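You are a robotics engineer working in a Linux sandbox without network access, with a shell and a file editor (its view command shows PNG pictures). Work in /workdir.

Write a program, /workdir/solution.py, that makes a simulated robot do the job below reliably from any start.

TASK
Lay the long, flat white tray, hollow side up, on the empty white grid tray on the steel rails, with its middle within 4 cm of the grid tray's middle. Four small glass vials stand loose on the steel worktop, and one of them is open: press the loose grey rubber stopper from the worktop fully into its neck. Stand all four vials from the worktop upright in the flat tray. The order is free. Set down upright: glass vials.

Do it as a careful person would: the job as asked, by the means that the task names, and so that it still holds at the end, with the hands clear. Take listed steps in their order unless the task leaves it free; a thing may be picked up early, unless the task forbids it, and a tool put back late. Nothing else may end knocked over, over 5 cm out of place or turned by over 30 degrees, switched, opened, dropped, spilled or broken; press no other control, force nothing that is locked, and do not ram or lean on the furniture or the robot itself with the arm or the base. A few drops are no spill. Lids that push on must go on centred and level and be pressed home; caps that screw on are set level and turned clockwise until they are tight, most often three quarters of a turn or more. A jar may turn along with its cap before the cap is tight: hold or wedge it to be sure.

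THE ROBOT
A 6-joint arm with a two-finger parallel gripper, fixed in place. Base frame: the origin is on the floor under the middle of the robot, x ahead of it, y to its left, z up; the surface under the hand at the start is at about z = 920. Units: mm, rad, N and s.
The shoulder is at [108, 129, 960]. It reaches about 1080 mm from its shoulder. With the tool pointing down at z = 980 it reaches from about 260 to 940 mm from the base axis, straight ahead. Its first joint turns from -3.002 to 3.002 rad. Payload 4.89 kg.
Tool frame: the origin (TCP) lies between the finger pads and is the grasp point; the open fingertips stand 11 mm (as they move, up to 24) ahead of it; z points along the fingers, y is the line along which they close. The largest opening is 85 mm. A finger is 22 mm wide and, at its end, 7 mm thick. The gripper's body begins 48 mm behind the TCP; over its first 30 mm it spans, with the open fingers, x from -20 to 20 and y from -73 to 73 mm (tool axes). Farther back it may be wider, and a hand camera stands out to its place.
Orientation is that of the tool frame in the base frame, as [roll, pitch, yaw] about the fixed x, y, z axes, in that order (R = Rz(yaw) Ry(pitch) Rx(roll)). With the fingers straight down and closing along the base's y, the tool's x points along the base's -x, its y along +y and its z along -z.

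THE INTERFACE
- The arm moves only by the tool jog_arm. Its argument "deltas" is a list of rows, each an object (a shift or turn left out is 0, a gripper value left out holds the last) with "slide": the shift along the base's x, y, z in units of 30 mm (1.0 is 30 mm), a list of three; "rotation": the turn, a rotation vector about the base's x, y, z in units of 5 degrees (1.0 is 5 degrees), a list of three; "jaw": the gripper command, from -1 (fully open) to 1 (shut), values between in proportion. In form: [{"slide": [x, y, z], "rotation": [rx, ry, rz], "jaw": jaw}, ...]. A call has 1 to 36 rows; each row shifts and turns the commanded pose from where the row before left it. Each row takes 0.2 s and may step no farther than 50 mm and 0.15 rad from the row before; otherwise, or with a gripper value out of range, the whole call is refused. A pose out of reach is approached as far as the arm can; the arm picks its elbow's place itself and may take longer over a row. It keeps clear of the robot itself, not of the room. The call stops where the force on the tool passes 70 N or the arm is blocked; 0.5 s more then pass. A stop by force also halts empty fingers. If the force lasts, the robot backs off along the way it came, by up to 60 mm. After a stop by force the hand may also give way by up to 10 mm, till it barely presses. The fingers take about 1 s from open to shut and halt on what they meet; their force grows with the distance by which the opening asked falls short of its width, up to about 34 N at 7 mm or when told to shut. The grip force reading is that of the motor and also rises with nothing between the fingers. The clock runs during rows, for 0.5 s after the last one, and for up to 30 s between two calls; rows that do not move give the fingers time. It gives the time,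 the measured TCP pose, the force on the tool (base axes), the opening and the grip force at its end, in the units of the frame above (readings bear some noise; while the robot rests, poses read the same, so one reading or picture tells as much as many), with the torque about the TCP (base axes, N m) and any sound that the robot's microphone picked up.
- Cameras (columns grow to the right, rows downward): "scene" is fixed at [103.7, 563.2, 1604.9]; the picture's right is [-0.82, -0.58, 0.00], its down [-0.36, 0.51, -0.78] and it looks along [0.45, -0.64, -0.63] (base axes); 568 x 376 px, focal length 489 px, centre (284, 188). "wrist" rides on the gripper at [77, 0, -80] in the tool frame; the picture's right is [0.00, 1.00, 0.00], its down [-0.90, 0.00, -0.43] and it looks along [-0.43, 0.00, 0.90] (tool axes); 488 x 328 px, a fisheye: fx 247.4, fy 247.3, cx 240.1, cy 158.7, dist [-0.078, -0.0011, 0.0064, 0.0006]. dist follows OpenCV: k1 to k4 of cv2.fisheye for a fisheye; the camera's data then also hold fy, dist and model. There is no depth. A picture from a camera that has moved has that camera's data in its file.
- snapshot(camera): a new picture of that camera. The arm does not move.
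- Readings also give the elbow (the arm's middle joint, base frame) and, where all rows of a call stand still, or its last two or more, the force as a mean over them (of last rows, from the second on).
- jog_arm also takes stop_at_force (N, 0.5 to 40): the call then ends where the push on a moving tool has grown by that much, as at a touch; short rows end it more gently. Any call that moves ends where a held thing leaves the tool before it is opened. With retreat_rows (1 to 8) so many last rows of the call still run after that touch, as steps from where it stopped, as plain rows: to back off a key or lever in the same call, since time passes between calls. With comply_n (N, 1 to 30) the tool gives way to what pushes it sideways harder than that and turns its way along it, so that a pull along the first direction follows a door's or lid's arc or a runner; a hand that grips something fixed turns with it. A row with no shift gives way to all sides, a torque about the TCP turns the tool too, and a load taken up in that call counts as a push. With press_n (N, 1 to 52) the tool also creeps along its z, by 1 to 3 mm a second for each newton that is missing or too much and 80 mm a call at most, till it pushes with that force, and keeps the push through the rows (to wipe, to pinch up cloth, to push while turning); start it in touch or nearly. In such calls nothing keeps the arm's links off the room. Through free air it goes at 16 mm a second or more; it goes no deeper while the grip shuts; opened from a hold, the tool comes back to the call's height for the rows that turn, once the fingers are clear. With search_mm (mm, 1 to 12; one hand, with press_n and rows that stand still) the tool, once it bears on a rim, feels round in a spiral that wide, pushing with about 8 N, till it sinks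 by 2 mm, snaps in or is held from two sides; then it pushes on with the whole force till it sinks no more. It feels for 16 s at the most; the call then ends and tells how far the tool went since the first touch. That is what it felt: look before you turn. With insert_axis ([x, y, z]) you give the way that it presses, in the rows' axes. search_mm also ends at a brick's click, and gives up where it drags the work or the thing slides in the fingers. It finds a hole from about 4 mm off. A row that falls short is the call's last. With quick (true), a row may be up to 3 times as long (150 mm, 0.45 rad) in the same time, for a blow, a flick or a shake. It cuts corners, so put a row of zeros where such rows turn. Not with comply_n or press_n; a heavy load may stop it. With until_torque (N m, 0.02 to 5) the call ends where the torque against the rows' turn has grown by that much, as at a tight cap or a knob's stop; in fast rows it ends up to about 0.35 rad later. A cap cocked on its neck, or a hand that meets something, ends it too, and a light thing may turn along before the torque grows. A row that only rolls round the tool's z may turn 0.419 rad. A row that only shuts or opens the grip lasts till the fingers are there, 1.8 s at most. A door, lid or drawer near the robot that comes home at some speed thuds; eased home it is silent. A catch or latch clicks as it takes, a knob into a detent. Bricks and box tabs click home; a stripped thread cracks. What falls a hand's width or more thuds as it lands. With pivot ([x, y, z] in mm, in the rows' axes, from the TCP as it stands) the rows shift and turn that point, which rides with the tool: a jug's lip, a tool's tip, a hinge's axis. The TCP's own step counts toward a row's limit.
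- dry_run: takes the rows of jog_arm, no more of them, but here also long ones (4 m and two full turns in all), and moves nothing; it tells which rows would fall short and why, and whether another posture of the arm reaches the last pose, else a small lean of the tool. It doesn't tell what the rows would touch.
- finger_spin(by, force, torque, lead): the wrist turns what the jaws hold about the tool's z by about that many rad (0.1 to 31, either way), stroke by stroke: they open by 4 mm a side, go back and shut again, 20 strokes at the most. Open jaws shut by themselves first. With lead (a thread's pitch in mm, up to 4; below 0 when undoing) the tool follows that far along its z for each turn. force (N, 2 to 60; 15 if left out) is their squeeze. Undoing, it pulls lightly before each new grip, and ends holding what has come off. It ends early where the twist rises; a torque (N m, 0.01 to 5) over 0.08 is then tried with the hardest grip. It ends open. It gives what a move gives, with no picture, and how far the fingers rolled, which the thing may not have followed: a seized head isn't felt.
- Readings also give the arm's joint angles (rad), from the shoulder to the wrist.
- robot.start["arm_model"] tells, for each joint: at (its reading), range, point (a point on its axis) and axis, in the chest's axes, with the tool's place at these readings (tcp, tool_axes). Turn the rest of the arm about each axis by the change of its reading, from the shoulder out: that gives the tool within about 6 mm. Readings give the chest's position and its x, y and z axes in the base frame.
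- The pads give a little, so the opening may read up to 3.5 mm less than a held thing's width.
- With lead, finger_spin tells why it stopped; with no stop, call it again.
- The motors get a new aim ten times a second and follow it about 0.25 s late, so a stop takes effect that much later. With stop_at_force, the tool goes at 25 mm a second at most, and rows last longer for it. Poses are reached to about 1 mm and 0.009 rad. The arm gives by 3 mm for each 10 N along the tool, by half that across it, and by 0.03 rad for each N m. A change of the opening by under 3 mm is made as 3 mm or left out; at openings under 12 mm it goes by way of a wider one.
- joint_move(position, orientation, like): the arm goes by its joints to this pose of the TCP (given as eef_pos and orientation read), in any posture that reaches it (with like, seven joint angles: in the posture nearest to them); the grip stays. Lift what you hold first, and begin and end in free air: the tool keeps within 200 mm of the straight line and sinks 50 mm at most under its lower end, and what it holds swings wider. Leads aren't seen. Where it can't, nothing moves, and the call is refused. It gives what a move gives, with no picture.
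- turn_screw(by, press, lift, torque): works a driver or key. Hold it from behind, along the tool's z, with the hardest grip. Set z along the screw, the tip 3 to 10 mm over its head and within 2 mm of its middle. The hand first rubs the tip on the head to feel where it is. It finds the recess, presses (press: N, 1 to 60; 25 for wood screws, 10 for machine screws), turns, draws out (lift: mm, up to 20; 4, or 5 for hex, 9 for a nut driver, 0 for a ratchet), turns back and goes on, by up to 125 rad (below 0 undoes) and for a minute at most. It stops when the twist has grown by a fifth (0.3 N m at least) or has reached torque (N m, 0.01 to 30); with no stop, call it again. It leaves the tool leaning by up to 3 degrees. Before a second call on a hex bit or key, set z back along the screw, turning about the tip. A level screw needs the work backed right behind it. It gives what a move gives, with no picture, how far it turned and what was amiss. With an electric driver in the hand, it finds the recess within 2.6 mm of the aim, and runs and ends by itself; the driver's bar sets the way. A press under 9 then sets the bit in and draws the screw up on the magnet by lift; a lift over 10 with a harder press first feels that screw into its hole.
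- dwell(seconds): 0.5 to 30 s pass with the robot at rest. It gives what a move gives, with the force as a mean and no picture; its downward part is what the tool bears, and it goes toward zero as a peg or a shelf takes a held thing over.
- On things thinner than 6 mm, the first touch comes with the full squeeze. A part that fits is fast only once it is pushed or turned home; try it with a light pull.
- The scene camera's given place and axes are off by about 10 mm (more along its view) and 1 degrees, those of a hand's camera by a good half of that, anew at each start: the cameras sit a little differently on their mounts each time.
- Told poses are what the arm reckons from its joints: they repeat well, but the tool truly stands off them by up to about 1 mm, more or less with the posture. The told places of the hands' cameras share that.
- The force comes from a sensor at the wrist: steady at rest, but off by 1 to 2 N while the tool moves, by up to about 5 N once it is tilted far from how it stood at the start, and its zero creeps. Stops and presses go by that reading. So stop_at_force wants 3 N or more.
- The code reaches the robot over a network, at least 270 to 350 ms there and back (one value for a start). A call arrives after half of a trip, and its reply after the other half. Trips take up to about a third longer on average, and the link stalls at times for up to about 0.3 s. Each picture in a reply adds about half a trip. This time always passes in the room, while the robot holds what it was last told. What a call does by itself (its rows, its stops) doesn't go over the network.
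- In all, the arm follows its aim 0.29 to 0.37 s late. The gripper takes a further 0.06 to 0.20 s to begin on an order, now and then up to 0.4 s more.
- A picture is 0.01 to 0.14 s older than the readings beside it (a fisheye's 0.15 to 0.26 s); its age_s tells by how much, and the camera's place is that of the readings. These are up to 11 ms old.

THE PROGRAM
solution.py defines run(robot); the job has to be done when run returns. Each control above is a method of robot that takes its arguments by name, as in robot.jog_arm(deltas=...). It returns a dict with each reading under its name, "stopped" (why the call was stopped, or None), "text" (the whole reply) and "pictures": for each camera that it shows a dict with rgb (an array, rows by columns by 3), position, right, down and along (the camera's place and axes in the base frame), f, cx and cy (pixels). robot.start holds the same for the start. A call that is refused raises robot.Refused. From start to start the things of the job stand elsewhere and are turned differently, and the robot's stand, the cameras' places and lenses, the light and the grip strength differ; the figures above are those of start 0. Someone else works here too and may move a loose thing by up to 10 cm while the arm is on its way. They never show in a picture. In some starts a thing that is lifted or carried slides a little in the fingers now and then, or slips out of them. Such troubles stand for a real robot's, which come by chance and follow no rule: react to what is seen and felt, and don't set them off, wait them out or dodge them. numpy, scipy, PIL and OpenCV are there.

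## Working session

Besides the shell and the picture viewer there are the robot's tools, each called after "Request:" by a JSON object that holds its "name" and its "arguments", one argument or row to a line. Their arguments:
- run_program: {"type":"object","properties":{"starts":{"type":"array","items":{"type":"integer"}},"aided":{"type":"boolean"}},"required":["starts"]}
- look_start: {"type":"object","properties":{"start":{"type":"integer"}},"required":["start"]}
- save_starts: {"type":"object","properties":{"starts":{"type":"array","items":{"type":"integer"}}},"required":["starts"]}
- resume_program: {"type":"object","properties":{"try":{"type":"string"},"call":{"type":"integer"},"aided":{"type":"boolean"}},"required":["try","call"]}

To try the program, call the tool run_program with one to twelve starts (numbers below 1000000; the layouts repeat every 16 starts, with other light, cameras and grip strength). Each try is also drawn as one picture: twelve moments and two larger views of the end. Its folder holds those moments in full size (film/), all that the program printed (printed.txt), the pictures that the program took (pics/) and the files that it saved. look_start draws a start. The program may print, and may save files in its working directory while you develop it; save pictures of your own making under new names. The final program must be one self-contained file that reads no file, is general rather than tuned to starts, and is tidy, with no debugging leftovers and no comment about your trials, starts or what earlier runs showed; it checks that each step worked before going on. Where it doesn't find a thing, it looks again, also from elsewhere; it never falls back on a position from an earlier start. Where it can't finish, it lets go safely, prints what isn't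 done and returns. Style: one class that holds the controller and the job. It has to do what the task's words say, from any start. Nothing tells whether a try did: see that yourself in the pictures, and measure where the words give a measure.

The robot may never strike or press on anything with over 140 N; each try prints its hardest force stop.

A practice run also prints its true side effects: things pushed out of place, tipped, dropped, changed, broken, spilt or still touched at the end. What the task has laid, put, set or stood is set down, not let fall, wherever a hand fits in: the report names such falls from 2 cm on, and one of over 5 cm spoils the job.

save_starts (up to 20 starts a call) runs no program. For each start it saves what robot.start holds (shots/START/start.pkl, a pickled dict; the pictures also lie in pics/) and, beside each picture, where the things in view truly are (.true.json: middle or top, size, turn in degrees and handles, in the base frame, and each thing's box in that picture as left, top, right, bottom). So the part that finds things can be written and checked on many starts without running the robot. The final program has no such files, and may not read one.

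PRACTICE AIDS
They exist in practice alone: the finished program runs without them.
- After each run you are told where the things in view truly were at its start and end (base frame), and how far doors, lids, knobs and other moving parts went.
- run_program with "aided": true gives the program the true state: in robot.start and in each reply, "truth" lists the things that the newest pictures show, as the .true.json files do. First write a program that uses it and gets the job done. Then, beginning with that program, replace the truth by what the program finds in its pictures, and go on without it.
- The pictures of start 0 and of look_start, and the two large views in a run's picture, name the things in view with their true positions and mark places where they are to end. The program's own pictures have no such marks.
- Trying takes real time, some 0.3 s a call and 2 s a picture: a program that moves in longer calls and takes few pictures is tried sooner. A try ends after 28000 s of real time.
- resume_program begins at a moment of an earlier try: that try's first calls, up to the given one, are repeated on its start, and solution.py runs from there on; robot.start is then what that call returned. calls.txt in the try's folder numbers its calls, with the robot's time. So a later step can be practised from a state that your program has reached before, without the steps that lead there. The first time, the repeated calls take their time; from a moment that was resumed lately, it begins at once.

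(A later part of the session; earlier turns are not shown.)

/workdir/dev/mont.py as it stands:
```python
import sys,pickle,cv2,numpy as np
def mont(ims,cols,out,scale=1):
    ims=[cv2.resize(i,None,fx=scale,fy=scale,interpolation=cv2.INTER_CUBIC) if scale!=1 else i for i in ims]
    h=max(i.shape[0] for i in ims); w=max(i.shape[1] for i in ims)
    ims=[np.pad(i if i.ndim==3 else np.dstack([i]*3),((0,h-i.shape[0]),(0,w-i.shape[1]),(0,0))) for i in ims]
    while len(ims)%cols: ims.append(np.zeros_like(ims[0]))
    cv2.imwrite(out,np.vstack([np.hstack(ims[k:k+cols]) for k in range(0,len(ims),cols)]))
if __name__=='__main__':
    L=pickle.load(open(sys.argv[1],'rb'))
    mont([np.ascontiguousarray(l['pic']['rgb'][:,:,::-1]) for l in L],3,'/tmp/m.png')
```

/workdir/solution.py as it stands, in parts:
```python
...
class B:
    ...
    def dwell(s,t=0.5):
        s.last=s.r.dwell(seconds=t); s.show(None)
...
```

```bash
cd /workdir/runs/004_start0; grep -v -E '^(joint|elbow|chest|orientation|moment|time|eef_pos|wrist_force|gripper_w|grip_f)' printed.txt | grep -v -E 'stopper \[(580|600|480)' | head -62 | cut -c1-260; python3 - <<'EOF'
import sys; sys.path.insert(0,'/workdir/dev')
from mont import *
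L=pickle.load(open('log.pkl','rb'))
print(len(L))
mont([np.ascontiguousarray(L[i]['pic']['rgb'][:,:,::-1]) for i in (0,2,3,6,9,10,14,15,16)],3,'/tmp/m.png')
EOF
```

```text
2.4 [470 200 980] [469.2, 200.5, 980.1] [-3.14, 0.002, -3.142] F [0.0, -0.6, 0.4] M [0.08, 0.0, 0.01] w 40.8 0.1  
4.0 [470.  200.  950.5] [469.7, 200.2, 950.4] [-3.142, 0.0, -3.142] F [-0.3, -0.5, 0.6] M [0.06, -0.07, -0.01] w 40.8 0.0  
5.4 None [469.7, 200.1, 950.5] [-3.142, 0.0, -3.142] F [-0.3, -0.5, 0.6] M [0.06, -0.06, 0.0] w 40.8 0.0  
    T rubber stopper [470.0, 200.0, 925.0] -90.0 0
8.5 None [469.7, 200.1, 950.5] [-3.142, 0.0, -3.142] F [-0.4, -0.2, 0.7] M [0.02, -0.07, -0.01] w 18.0 19.4  
    T rubber stopper [470.0, 200.0, 926.0] -90.0 1
10.8 [ 470  200 1010] [469.6, 200.2, 1010.7] [-3.142, 0.0, -3.142] F [-0.2, -0.5, 0.0] M [0.06, -0.03, -0.01] w 18.0 19.8  
    T rubber stopper [470.0, 200.0, 985.0] -90.0 1
12.9 [ 528  304 1005] [527.9, 304.5, 1005.0] [-3.142, 0.0, -3.142] F [-0.3, -0.4, 0.3] M [0.06, -0.06, -0.01] w 18.8 22.1  
14.3 None [527.9, 304.3, 1005.2] [-3.142, 0.0, -3.142] F [-0.3, -0.5, 0.4] M [0.07, -0.07, -0.01] w 19.2 23.8  
    T glass vial [528.0, 304.0, 944.0] -124.0 0
    T rubber stopper [528.0, 304.0, 980.0] -90.0 1
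19.2 [528 304 980] [528.1, 304.5, 992.6] [-3.142, 0.0, -3.142] F [-0.1, -0.6, 1.3] M [0.1, -0.01, 0.0] w 19.2 24.0 stopped in row 16: the force on the tool changed by as much  
stopped in row 16: the force on the tool changed by as much as was asked; the commanded pose now lies on the row's line, as far along as the tool got
    T glass vial [528.0, 304.0, 944.0] -124.0 0
    T rubber stopper [529.0, 304.0, 968.0] -90.0 1
mean force: [-0.61, -0.33, 13.35]
    T glass vial [529.0, 304.0, 944.0] -124.0 0
    T rubber stopper [529.0, 304.0, 967.0] -90.0 1
25.9 None [528.5, 303.9, 992.4] [3.138, 0.007, 3.142] F [0.0, -0.4, 0.4] M [0.06, -0.01, 0.0] w 34.8 0.0  
27.2 [ 528  304 1005] [526.9, 304.4, 998.2] [-3.136, -0.005, 3.142] F [0.1, -0.5, -0.1] M [0.07, 0.01, -0.02] w 34.8 0.0  
    T glass vial [529.0, 304.0, 944.0] -124.0 0
    T rubber stopper [529.0, 304.0, 968.0] -90.0 0
29.5 None [527.1, 304.5, 998.3] [-3.136, -0.005, 3.142] F [-0.3, -0.5, -0.1] M [0.07, -0.04, -0.02] w 0.0 27.2  
31.5 [528 304 985] [527.4, 304.5, 996.5] [-3.136, -0.005, 3.142] F [-0.2, -0.1, 1.4] M [0.01, -0.03, -0.02] w 0.0 24.2 stopped in row 5: the force on the tool changed by as much a 
mean force: [-2.62, -0.57, 30.53]
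heard: snap
37.6 [ 528  304 1030] [526.4, 303.3, 1014.2] [-3.138, -0.014, -3.142] F [-0.1, -0.6, -0.4] M [0.09, -0.03, -0.01] w 50.0 0.1  
    T glass vial [531.0, 304.0, 944.0] -124.0 0
    T rubber stopper [531.0, 304.0, 966.0] -90.0 0
41.3 [ 538.7 -144.  1030. ] [537.3, -144.5, 1013.9] [-3.138, -0.016, 2.462] F [0.5, 0.1, -0.3] M [-0.02, 0.05, -0.02] w 50.0 0.1  
43.2 None [537.2, -144.3, 1013.8] [-3.138, -0.012, 2.459] F [0.4, -0.1, 0.2] M [0.01, 0.05, -0.01] w 50.0 0.0  
47.4 [ 538.7 -144.   948. ] [537.6, -144.4, 945.7] [-3.136, -0.011, 2.459] F [-0.3, 0.1, 1.5] M [0.01, -0.04, -0.01] w 50.0 0.1 stopped in row 17: the force on the tool changed by as much  
49.2 None [538.3, -144.9, 949.1] [-3.133, -0.012, 2.468] F [-1.9, 0.7, 8.8] M [-0.09, 0.08, 0.23] w 21.6 33.7  
    T flat white tray [516.0, -173.0, 929.0] 142.0 0
52.2 [ 538.7 -144.  1000. ] [538.6, -143.6, 1000.6] [3.142, -0.016, 2.461] F [-0.4, -0.5, -3.0] M [0.16, -0.13, -0.01] w 21.6 33.3  
54.1 None [538.6, -143.6, 1000.4] [3.142, -0.016, 2.461] F [-0.2, -0.7, -2.9] M [0.18, -0.1, -0.02] w 21.6 33.1  
    T flat white tray [516.0, -172.0, 980.0] 141.0 1
58.7 [ 866  -90 1000] [866.5, -89.4, 1000.0] [3.138, -0.002, -3.138] F [0.1, -0.4, -2.9] M [0.15, 0.0, 0.0] w 21.6 33.6  
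60.6 None [866.4, -89.3, 1000.5] [3.138, 0.0, -3.138] F [-0.2, -0.4, -2.8] M [0.16, -0.04, 0.0] w 21.6 34.3  
    T flat white tray [866.0, -126.0, 980.0] -180.0 1
    T central grid tray [866.0, -126.0, 934.0] -90.0 0
65.7 [866 -90 965] [866.4, -89.5, 977.1] [-3.136, -0.005, -3.14] F [0.1, -0.5, -1.9] M [0.11, -0.09, 0.0] w 21.6 33.5 stopped in row 15: the force on the tool changed by as much  
67.0 None [866.4, -89.5, 977.4] [-3.14, -0.005, -3.14] F [-0.1, -0.1, -1.3] M [0.07, 0.04, -0.02] w 21.6 33.9  
    T flat white tray [866.0, -126.0, 957.0] -180.0 0
    T central grid tray [866.0, -126.0, 934.0] -90.0 0
69.2 None [866.8, -89.7, 977.7] [3.139, -0.002, -3.14] F [-0.1, -0.3, 0.4] M [0.06, -0.03, -0.01] w 45.2 0.1  
70.7 [ 866  -90 1050] [865.8, -90.2, 1049.6] [3.135, 0.0, -3.14] F [-0.1, -0.4, 0.0] M [0.05, -0.02, -0.02] w 45.2 0.1  
    T flat white tray [866.0, -126.0, 957.0] -180.0 0
    T central grid tray [866.0, -126.0, 934.0] -90.0 0
74.6 [ 528  304 1050] [527.4, 303.4, 1050.5] [3.136, 0.003, -3.14] F [0.0, -0.3, 0.5] M [0.06, -0.01, -0.01] w 55.2 0.0  
77.0 [528 304 964] [528.0, 303.2, 963.9] [3.135, 0.002, -3.14] F [0.0, -0.6, 0.2] M [0.07, -0.02, 0.0] w 55.2 0.0  
79.5 None [528.0, 303.1, 964.0] [3.135, 0.002, -3.14] F [-0.1, -0.6, 0.3] M [0.08, -0.02, 0.0] w 22.0 18.2  
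81.3 [ 528  304 1020] [527.4, 303.0, 1020.0] [3.135, 0.002, -3.14] F [0.2, -0.2, 0.3] M [0.02, 0.01, -0.01] w 22.0 18.3  
82.8 None [527.5, 303.0, 1020.0] [3.135, 0.002, -3.14] F [0.4, -0.2, 0.0] M [0.03, 0.04, -0.02] w 22.0 17.7  
    T glass vial [530.0, 303.0, 1000.0] -124.0 0
    T rubber stopper [530.0, 303.0, 1022.0] -90.0 0
88.3 [ 866 -126 1020] [865.7, -126.2, 1020.0] [3.135, 0.002, -3.14] F [-0.4, -0.3, 0.3] M [0.04, -0.07, -0.01] w 22.0 18.1  
92.0 [ 866 -126  990] [865.9, -126.3, 997.3] [3.135, 0.002, -3.14] F [0.7, -0.4, 1.0] M [0.06, 0.06, 0.01] w 22.0 18.4 stopped in row 14: the force on the tool changed by as much  
93.3 None [865.9, -126.3, 997.3] [3.135, 0.002, -3.14] F [0.5, -0.5, 0.9] M [0.07, 0.06, 0.01] w 22.0 18.1  
95.0 None [865.9, -126.3, 997.2] [3.135, 0.002, -3.14] F [0.5, -0.5, 0.7] M [0.07, 0.06, 0.0] w 40.0 0.2  
97.1 [ 866 -126 1060] [866.3, -125.4, 1059.0] [3.135, 0.002, -3.14] F [0.1, -0.1, 0.2] M [0.01, 0.0, -0.02] w 40.0 0.2  
18
```

View /tmp/m.png

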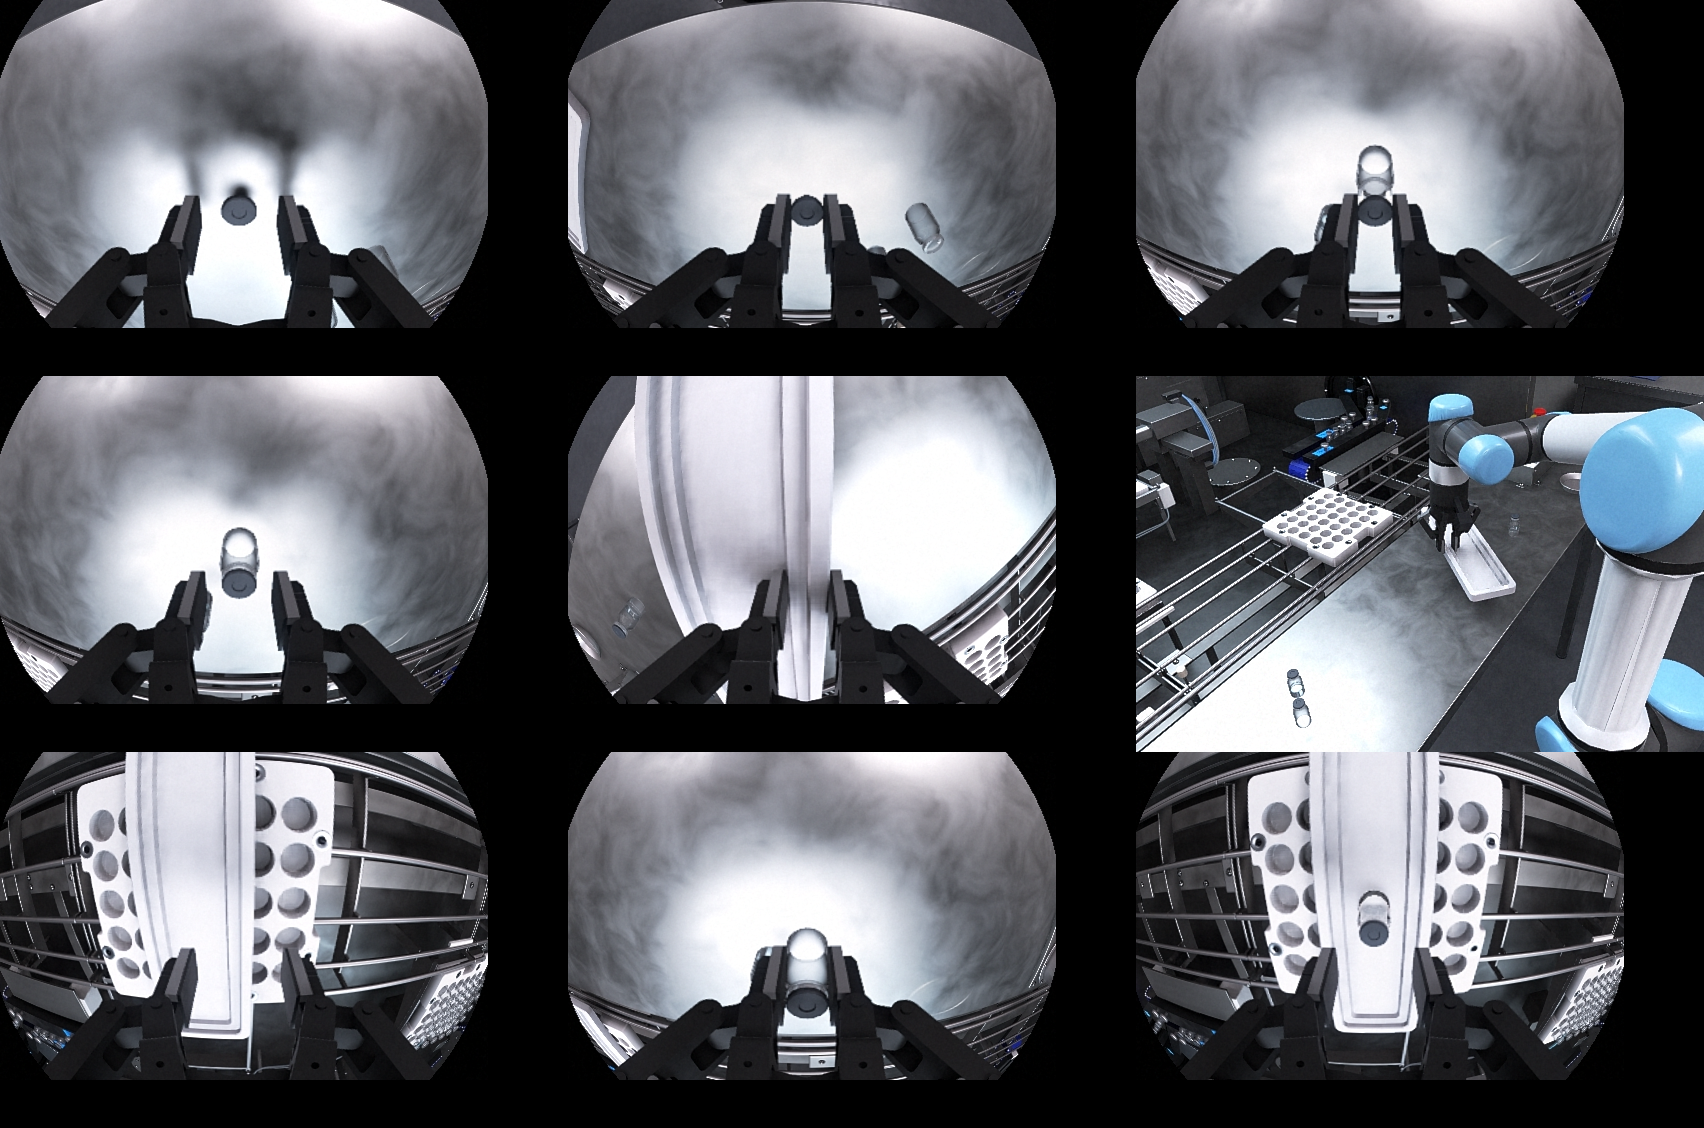

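```bash
cd /workdir; cat > dev/aided.py <<'EOF'
import numpy as np, pickle, time
from scipy.spatial.transform import Rotation as Rot
def down(yaw):
    return Rot.from_euler('z',yaw).as_matrix()@np.diag([-1.,1,-1])
def J(w): return float(np.clip(1-w/42.5,-1,1))
def wrap(a,p=2*np.pi): return (a+p/2)%p-p/2
class B:
    def __init__(s,robot):
        s.r=robot; s.last=robot.start; s.log=[]; s.known={}
    def pose(s):
        return np.array(s.last['eef_pos'],float), Rot.from_euler('xyz',s.last['orientation']).as_matrix()
    def rows(s,p,R,step=45,jaw=None,rs=0.14):
        p0,R0=s.pose(); R=R0 if R is None else R
        d=np.array(p,float)-p0; w=Rot.from_matrix(R@R0.T).as_rotvec()
        n=int(max(1,np.ceil(np.linalg.norm(d)/step),np.ceil(np.linalg.norm(w)/rs))); n=min(n,36)
        row={'slide':(d/n/30).tolist(),'rotation':(np.degrees(w)/n/5).tolist()}
        if jaw is not None: row['jaw']=jaw
        return [dict(row) for _ in range(n)]
    def go(s,p,R=None,step=45,jaw=None,**k):
        s.last=s.r.jog_arm(deltas=s.rows(p,R,step,jaw),**k); s.show(p)
        return s.last
    def jaw(s,j):
        s.last=s.r.jog_arm(deltas=[{'jaw':j}]); s.show(None); return s.last
    def show(s,p):
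        l=s.last
        print(round(l['time'],1),None if p is None else np.round(p,1),l['eef_pos'],'F',l['wrist_force'],'w',l['gripper_width'],l['grip_force'],(l['stopped'] or '')[:110], l.get('heard',''))
    def things(s,*names,cam='wrist'):
        r=s.r.snapshot(camera=cam)
        T=[t for t in r['truth'] if t['name'] in names]
        return T
    def near(s,names,xy,zmax=2000):
        T=[t for t in s.things(*names) if t['centre'][2]<zmax]
        if not T: print('  nothing'); return None
        t=min(T,key=lambda t:np.hypot(t['centre'][0]-xy[0],t['centre'][1]-xy[1]))
        d=np.hypot(t['centre'][0]-xy[0],t['centre'][1]-xy[1])
        print('   T',t['name'],t['centre'],t['yaw'],t['tilt'],'MOVED %.0f'%d if d>6 else '')
        return t
def run(robot):
    b=B(robot); K={}
    for y in (-300,50,400):
        b.go([520,y,1200],down(0))
        for t in b.things('flat white tray','central grid tray','glass vial','stoppered vial','rubber stopper'):
            if t['name']=='rubber stopper' and t['centre'][2]>950: continue
            K[(t['name'],)+tuple(t['centre'])]=t
    get=lambda n:[t for t in K.values() if t['name']==n]
    print({n:[t['centre'] for t in get(n)] for n in set(k[0] for k in K)})
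    def lost(w):
        bad=abs(b.last['gripper_width']-w)>5 or 'left' in (b.last['stopped'] or '')
        if bad: print('LOST',b.last['text'].split('\n')[0]); b.last=robot.dwell(seconds=2); print(b.last.get('heard'))
        return bad
    def hover(names,t,z,zmax=2000):
        for k in range(3):
            c=t['centre']; b.go([c[0],c[1],z],down(0),jaw=J(50)); t=b.near(names,c,zmax)
            if t is None or np.hypot(t['centre'][0]-c[0],t['centre'][1]-c[1])<6: break
        return t
    V=('glass vial','stoppered vial')
    print('# stopper')
    st=get('rubber stopper')[0]; ov=get('glass vial')[0]
    for k in range(3):
        st=hover(['rubber stopper'],st,1020,950)
        if st is None or st['tilt']>20: print('GIVEUP stopper'); break
        c=st['centre'][:2]
        b.go([*c,950.5],down(0),step=15,jaw=J(36)); b.jaw(J(10)); b.near(['rubber stopper'],c)
        b.go([*c,1012],down(0),step=15)
        if lost(18.5): continue
        b.go([*ov['centre'][:2],1012],down(0),step=30)
        if lost(18.5): st=b.near(['rubber stopper'],b.pose()[0],950) or st; continue
        ov=b.near(['glass vial'],ov['centre']); c=ov['centre'][:2]
        b.go([*c,1003],down(0),step=30); h=b.near(['rubber stopper'],c)
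        c=np.array(c)-(np.array(h['centre'][:2])-b.pose()[0][:2])
        b.go([*c,1003],down(0))
        b.go([*c,985],down(0),step=2,stop_at_force=4); b.jaw(J(35)); b.go([*c,1005],down(0)); 
        c=b.near(['glass vial'],c)['centre'][:2]
        b.go([*c,1005],down(0),jaw=1); b.jaw(1); b.go([*c,990],step=2,stop_at_force=4)
        b.last=robot.jog_arm(deltas=[{}]*15,press_n=35); b.show(None)
        b.go([*c,1045],down(0),step=15); b.near(['rubber stopper'],c); break
    print('# tray')
    tr=get('flat white tray')[0]; g=get('central grid tray')[0]['centre']
    for k in range(3):
        tr=hover(['flat white tray'],tr,1060)
        a=wrap(np.radians(tr['yaw']),np.pi); n=np.array([-np.sin(a),np.cos(a)]); p=np.array(tr['centre'][:2])+36*n; z=tr['foot_top_z'][0]
        if tr['tilt']>10: print('GIVEUP tray'); return
        b.go([*p,1020],down(a),jaw=J(50)); b.go([*p,z+40],down(a),step=15); b.go([*p,z+22],step=3,stop_at_force=4)
        b.go(b.pose()[0]+[0,0,3.5],down(a)); b.jaw(1)
        b.go([*p,1010],down(a),step=10)
        if lost(21.5): continue
        q=np.array(g[:2])+[-12,36]
        b.go([*q,1005],down(0),step=25)
        if lost(21.5): continue
        b.near(['flat white tray'],q-[0,36]); b.near(['central grid tray'],g)
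        b.go([*q,965],down(0),step=3,stop_at_force=4); b.jaw(J(45)); b.go([q[0]-5,q[1],1020],down(0),step=15); b.go([q[0]-70,q[1],1060],down(0))
        tr=b.near(['flat white tray'],q-[0,36]); break
    for i,v in enumerate([ov]+get('stoppered vial')):
        print('# vial',i)
        for k in range(3):
            b.go([*b.pose()[0][:2],1050])
            v=hover(V,v,1050)
            if v is None or v['tilt']>20: print('GIVEUP vial'); break
            c=v['centre'][:2]; z=v['foot_top_z'][0]
            b.go([*c,z+44],down(0),step=15,jaw=J(45)); b.jaw(J(15)); b.go([*c,1030],down(0),step=15)
            if lost(22): continue
            q=np.array(tr['centre'][:2])+[10-40*i,0]
            b.go([*q,1025],down(0),step=30)
            if lost(22): v=b.near(V,b.pose()[0]); continue
            b.near(V,q)
            b.go([*q,985],down(0),step=3,stop_at_force=3); b.jaw(J(40)); b.go([*q,1040],down(0),step=15); b.near(V,q); b.go([q[0]-30,q[1],1060]);break
EOF
cp dev/aided.py solution.py
```

```text
(no output)
```

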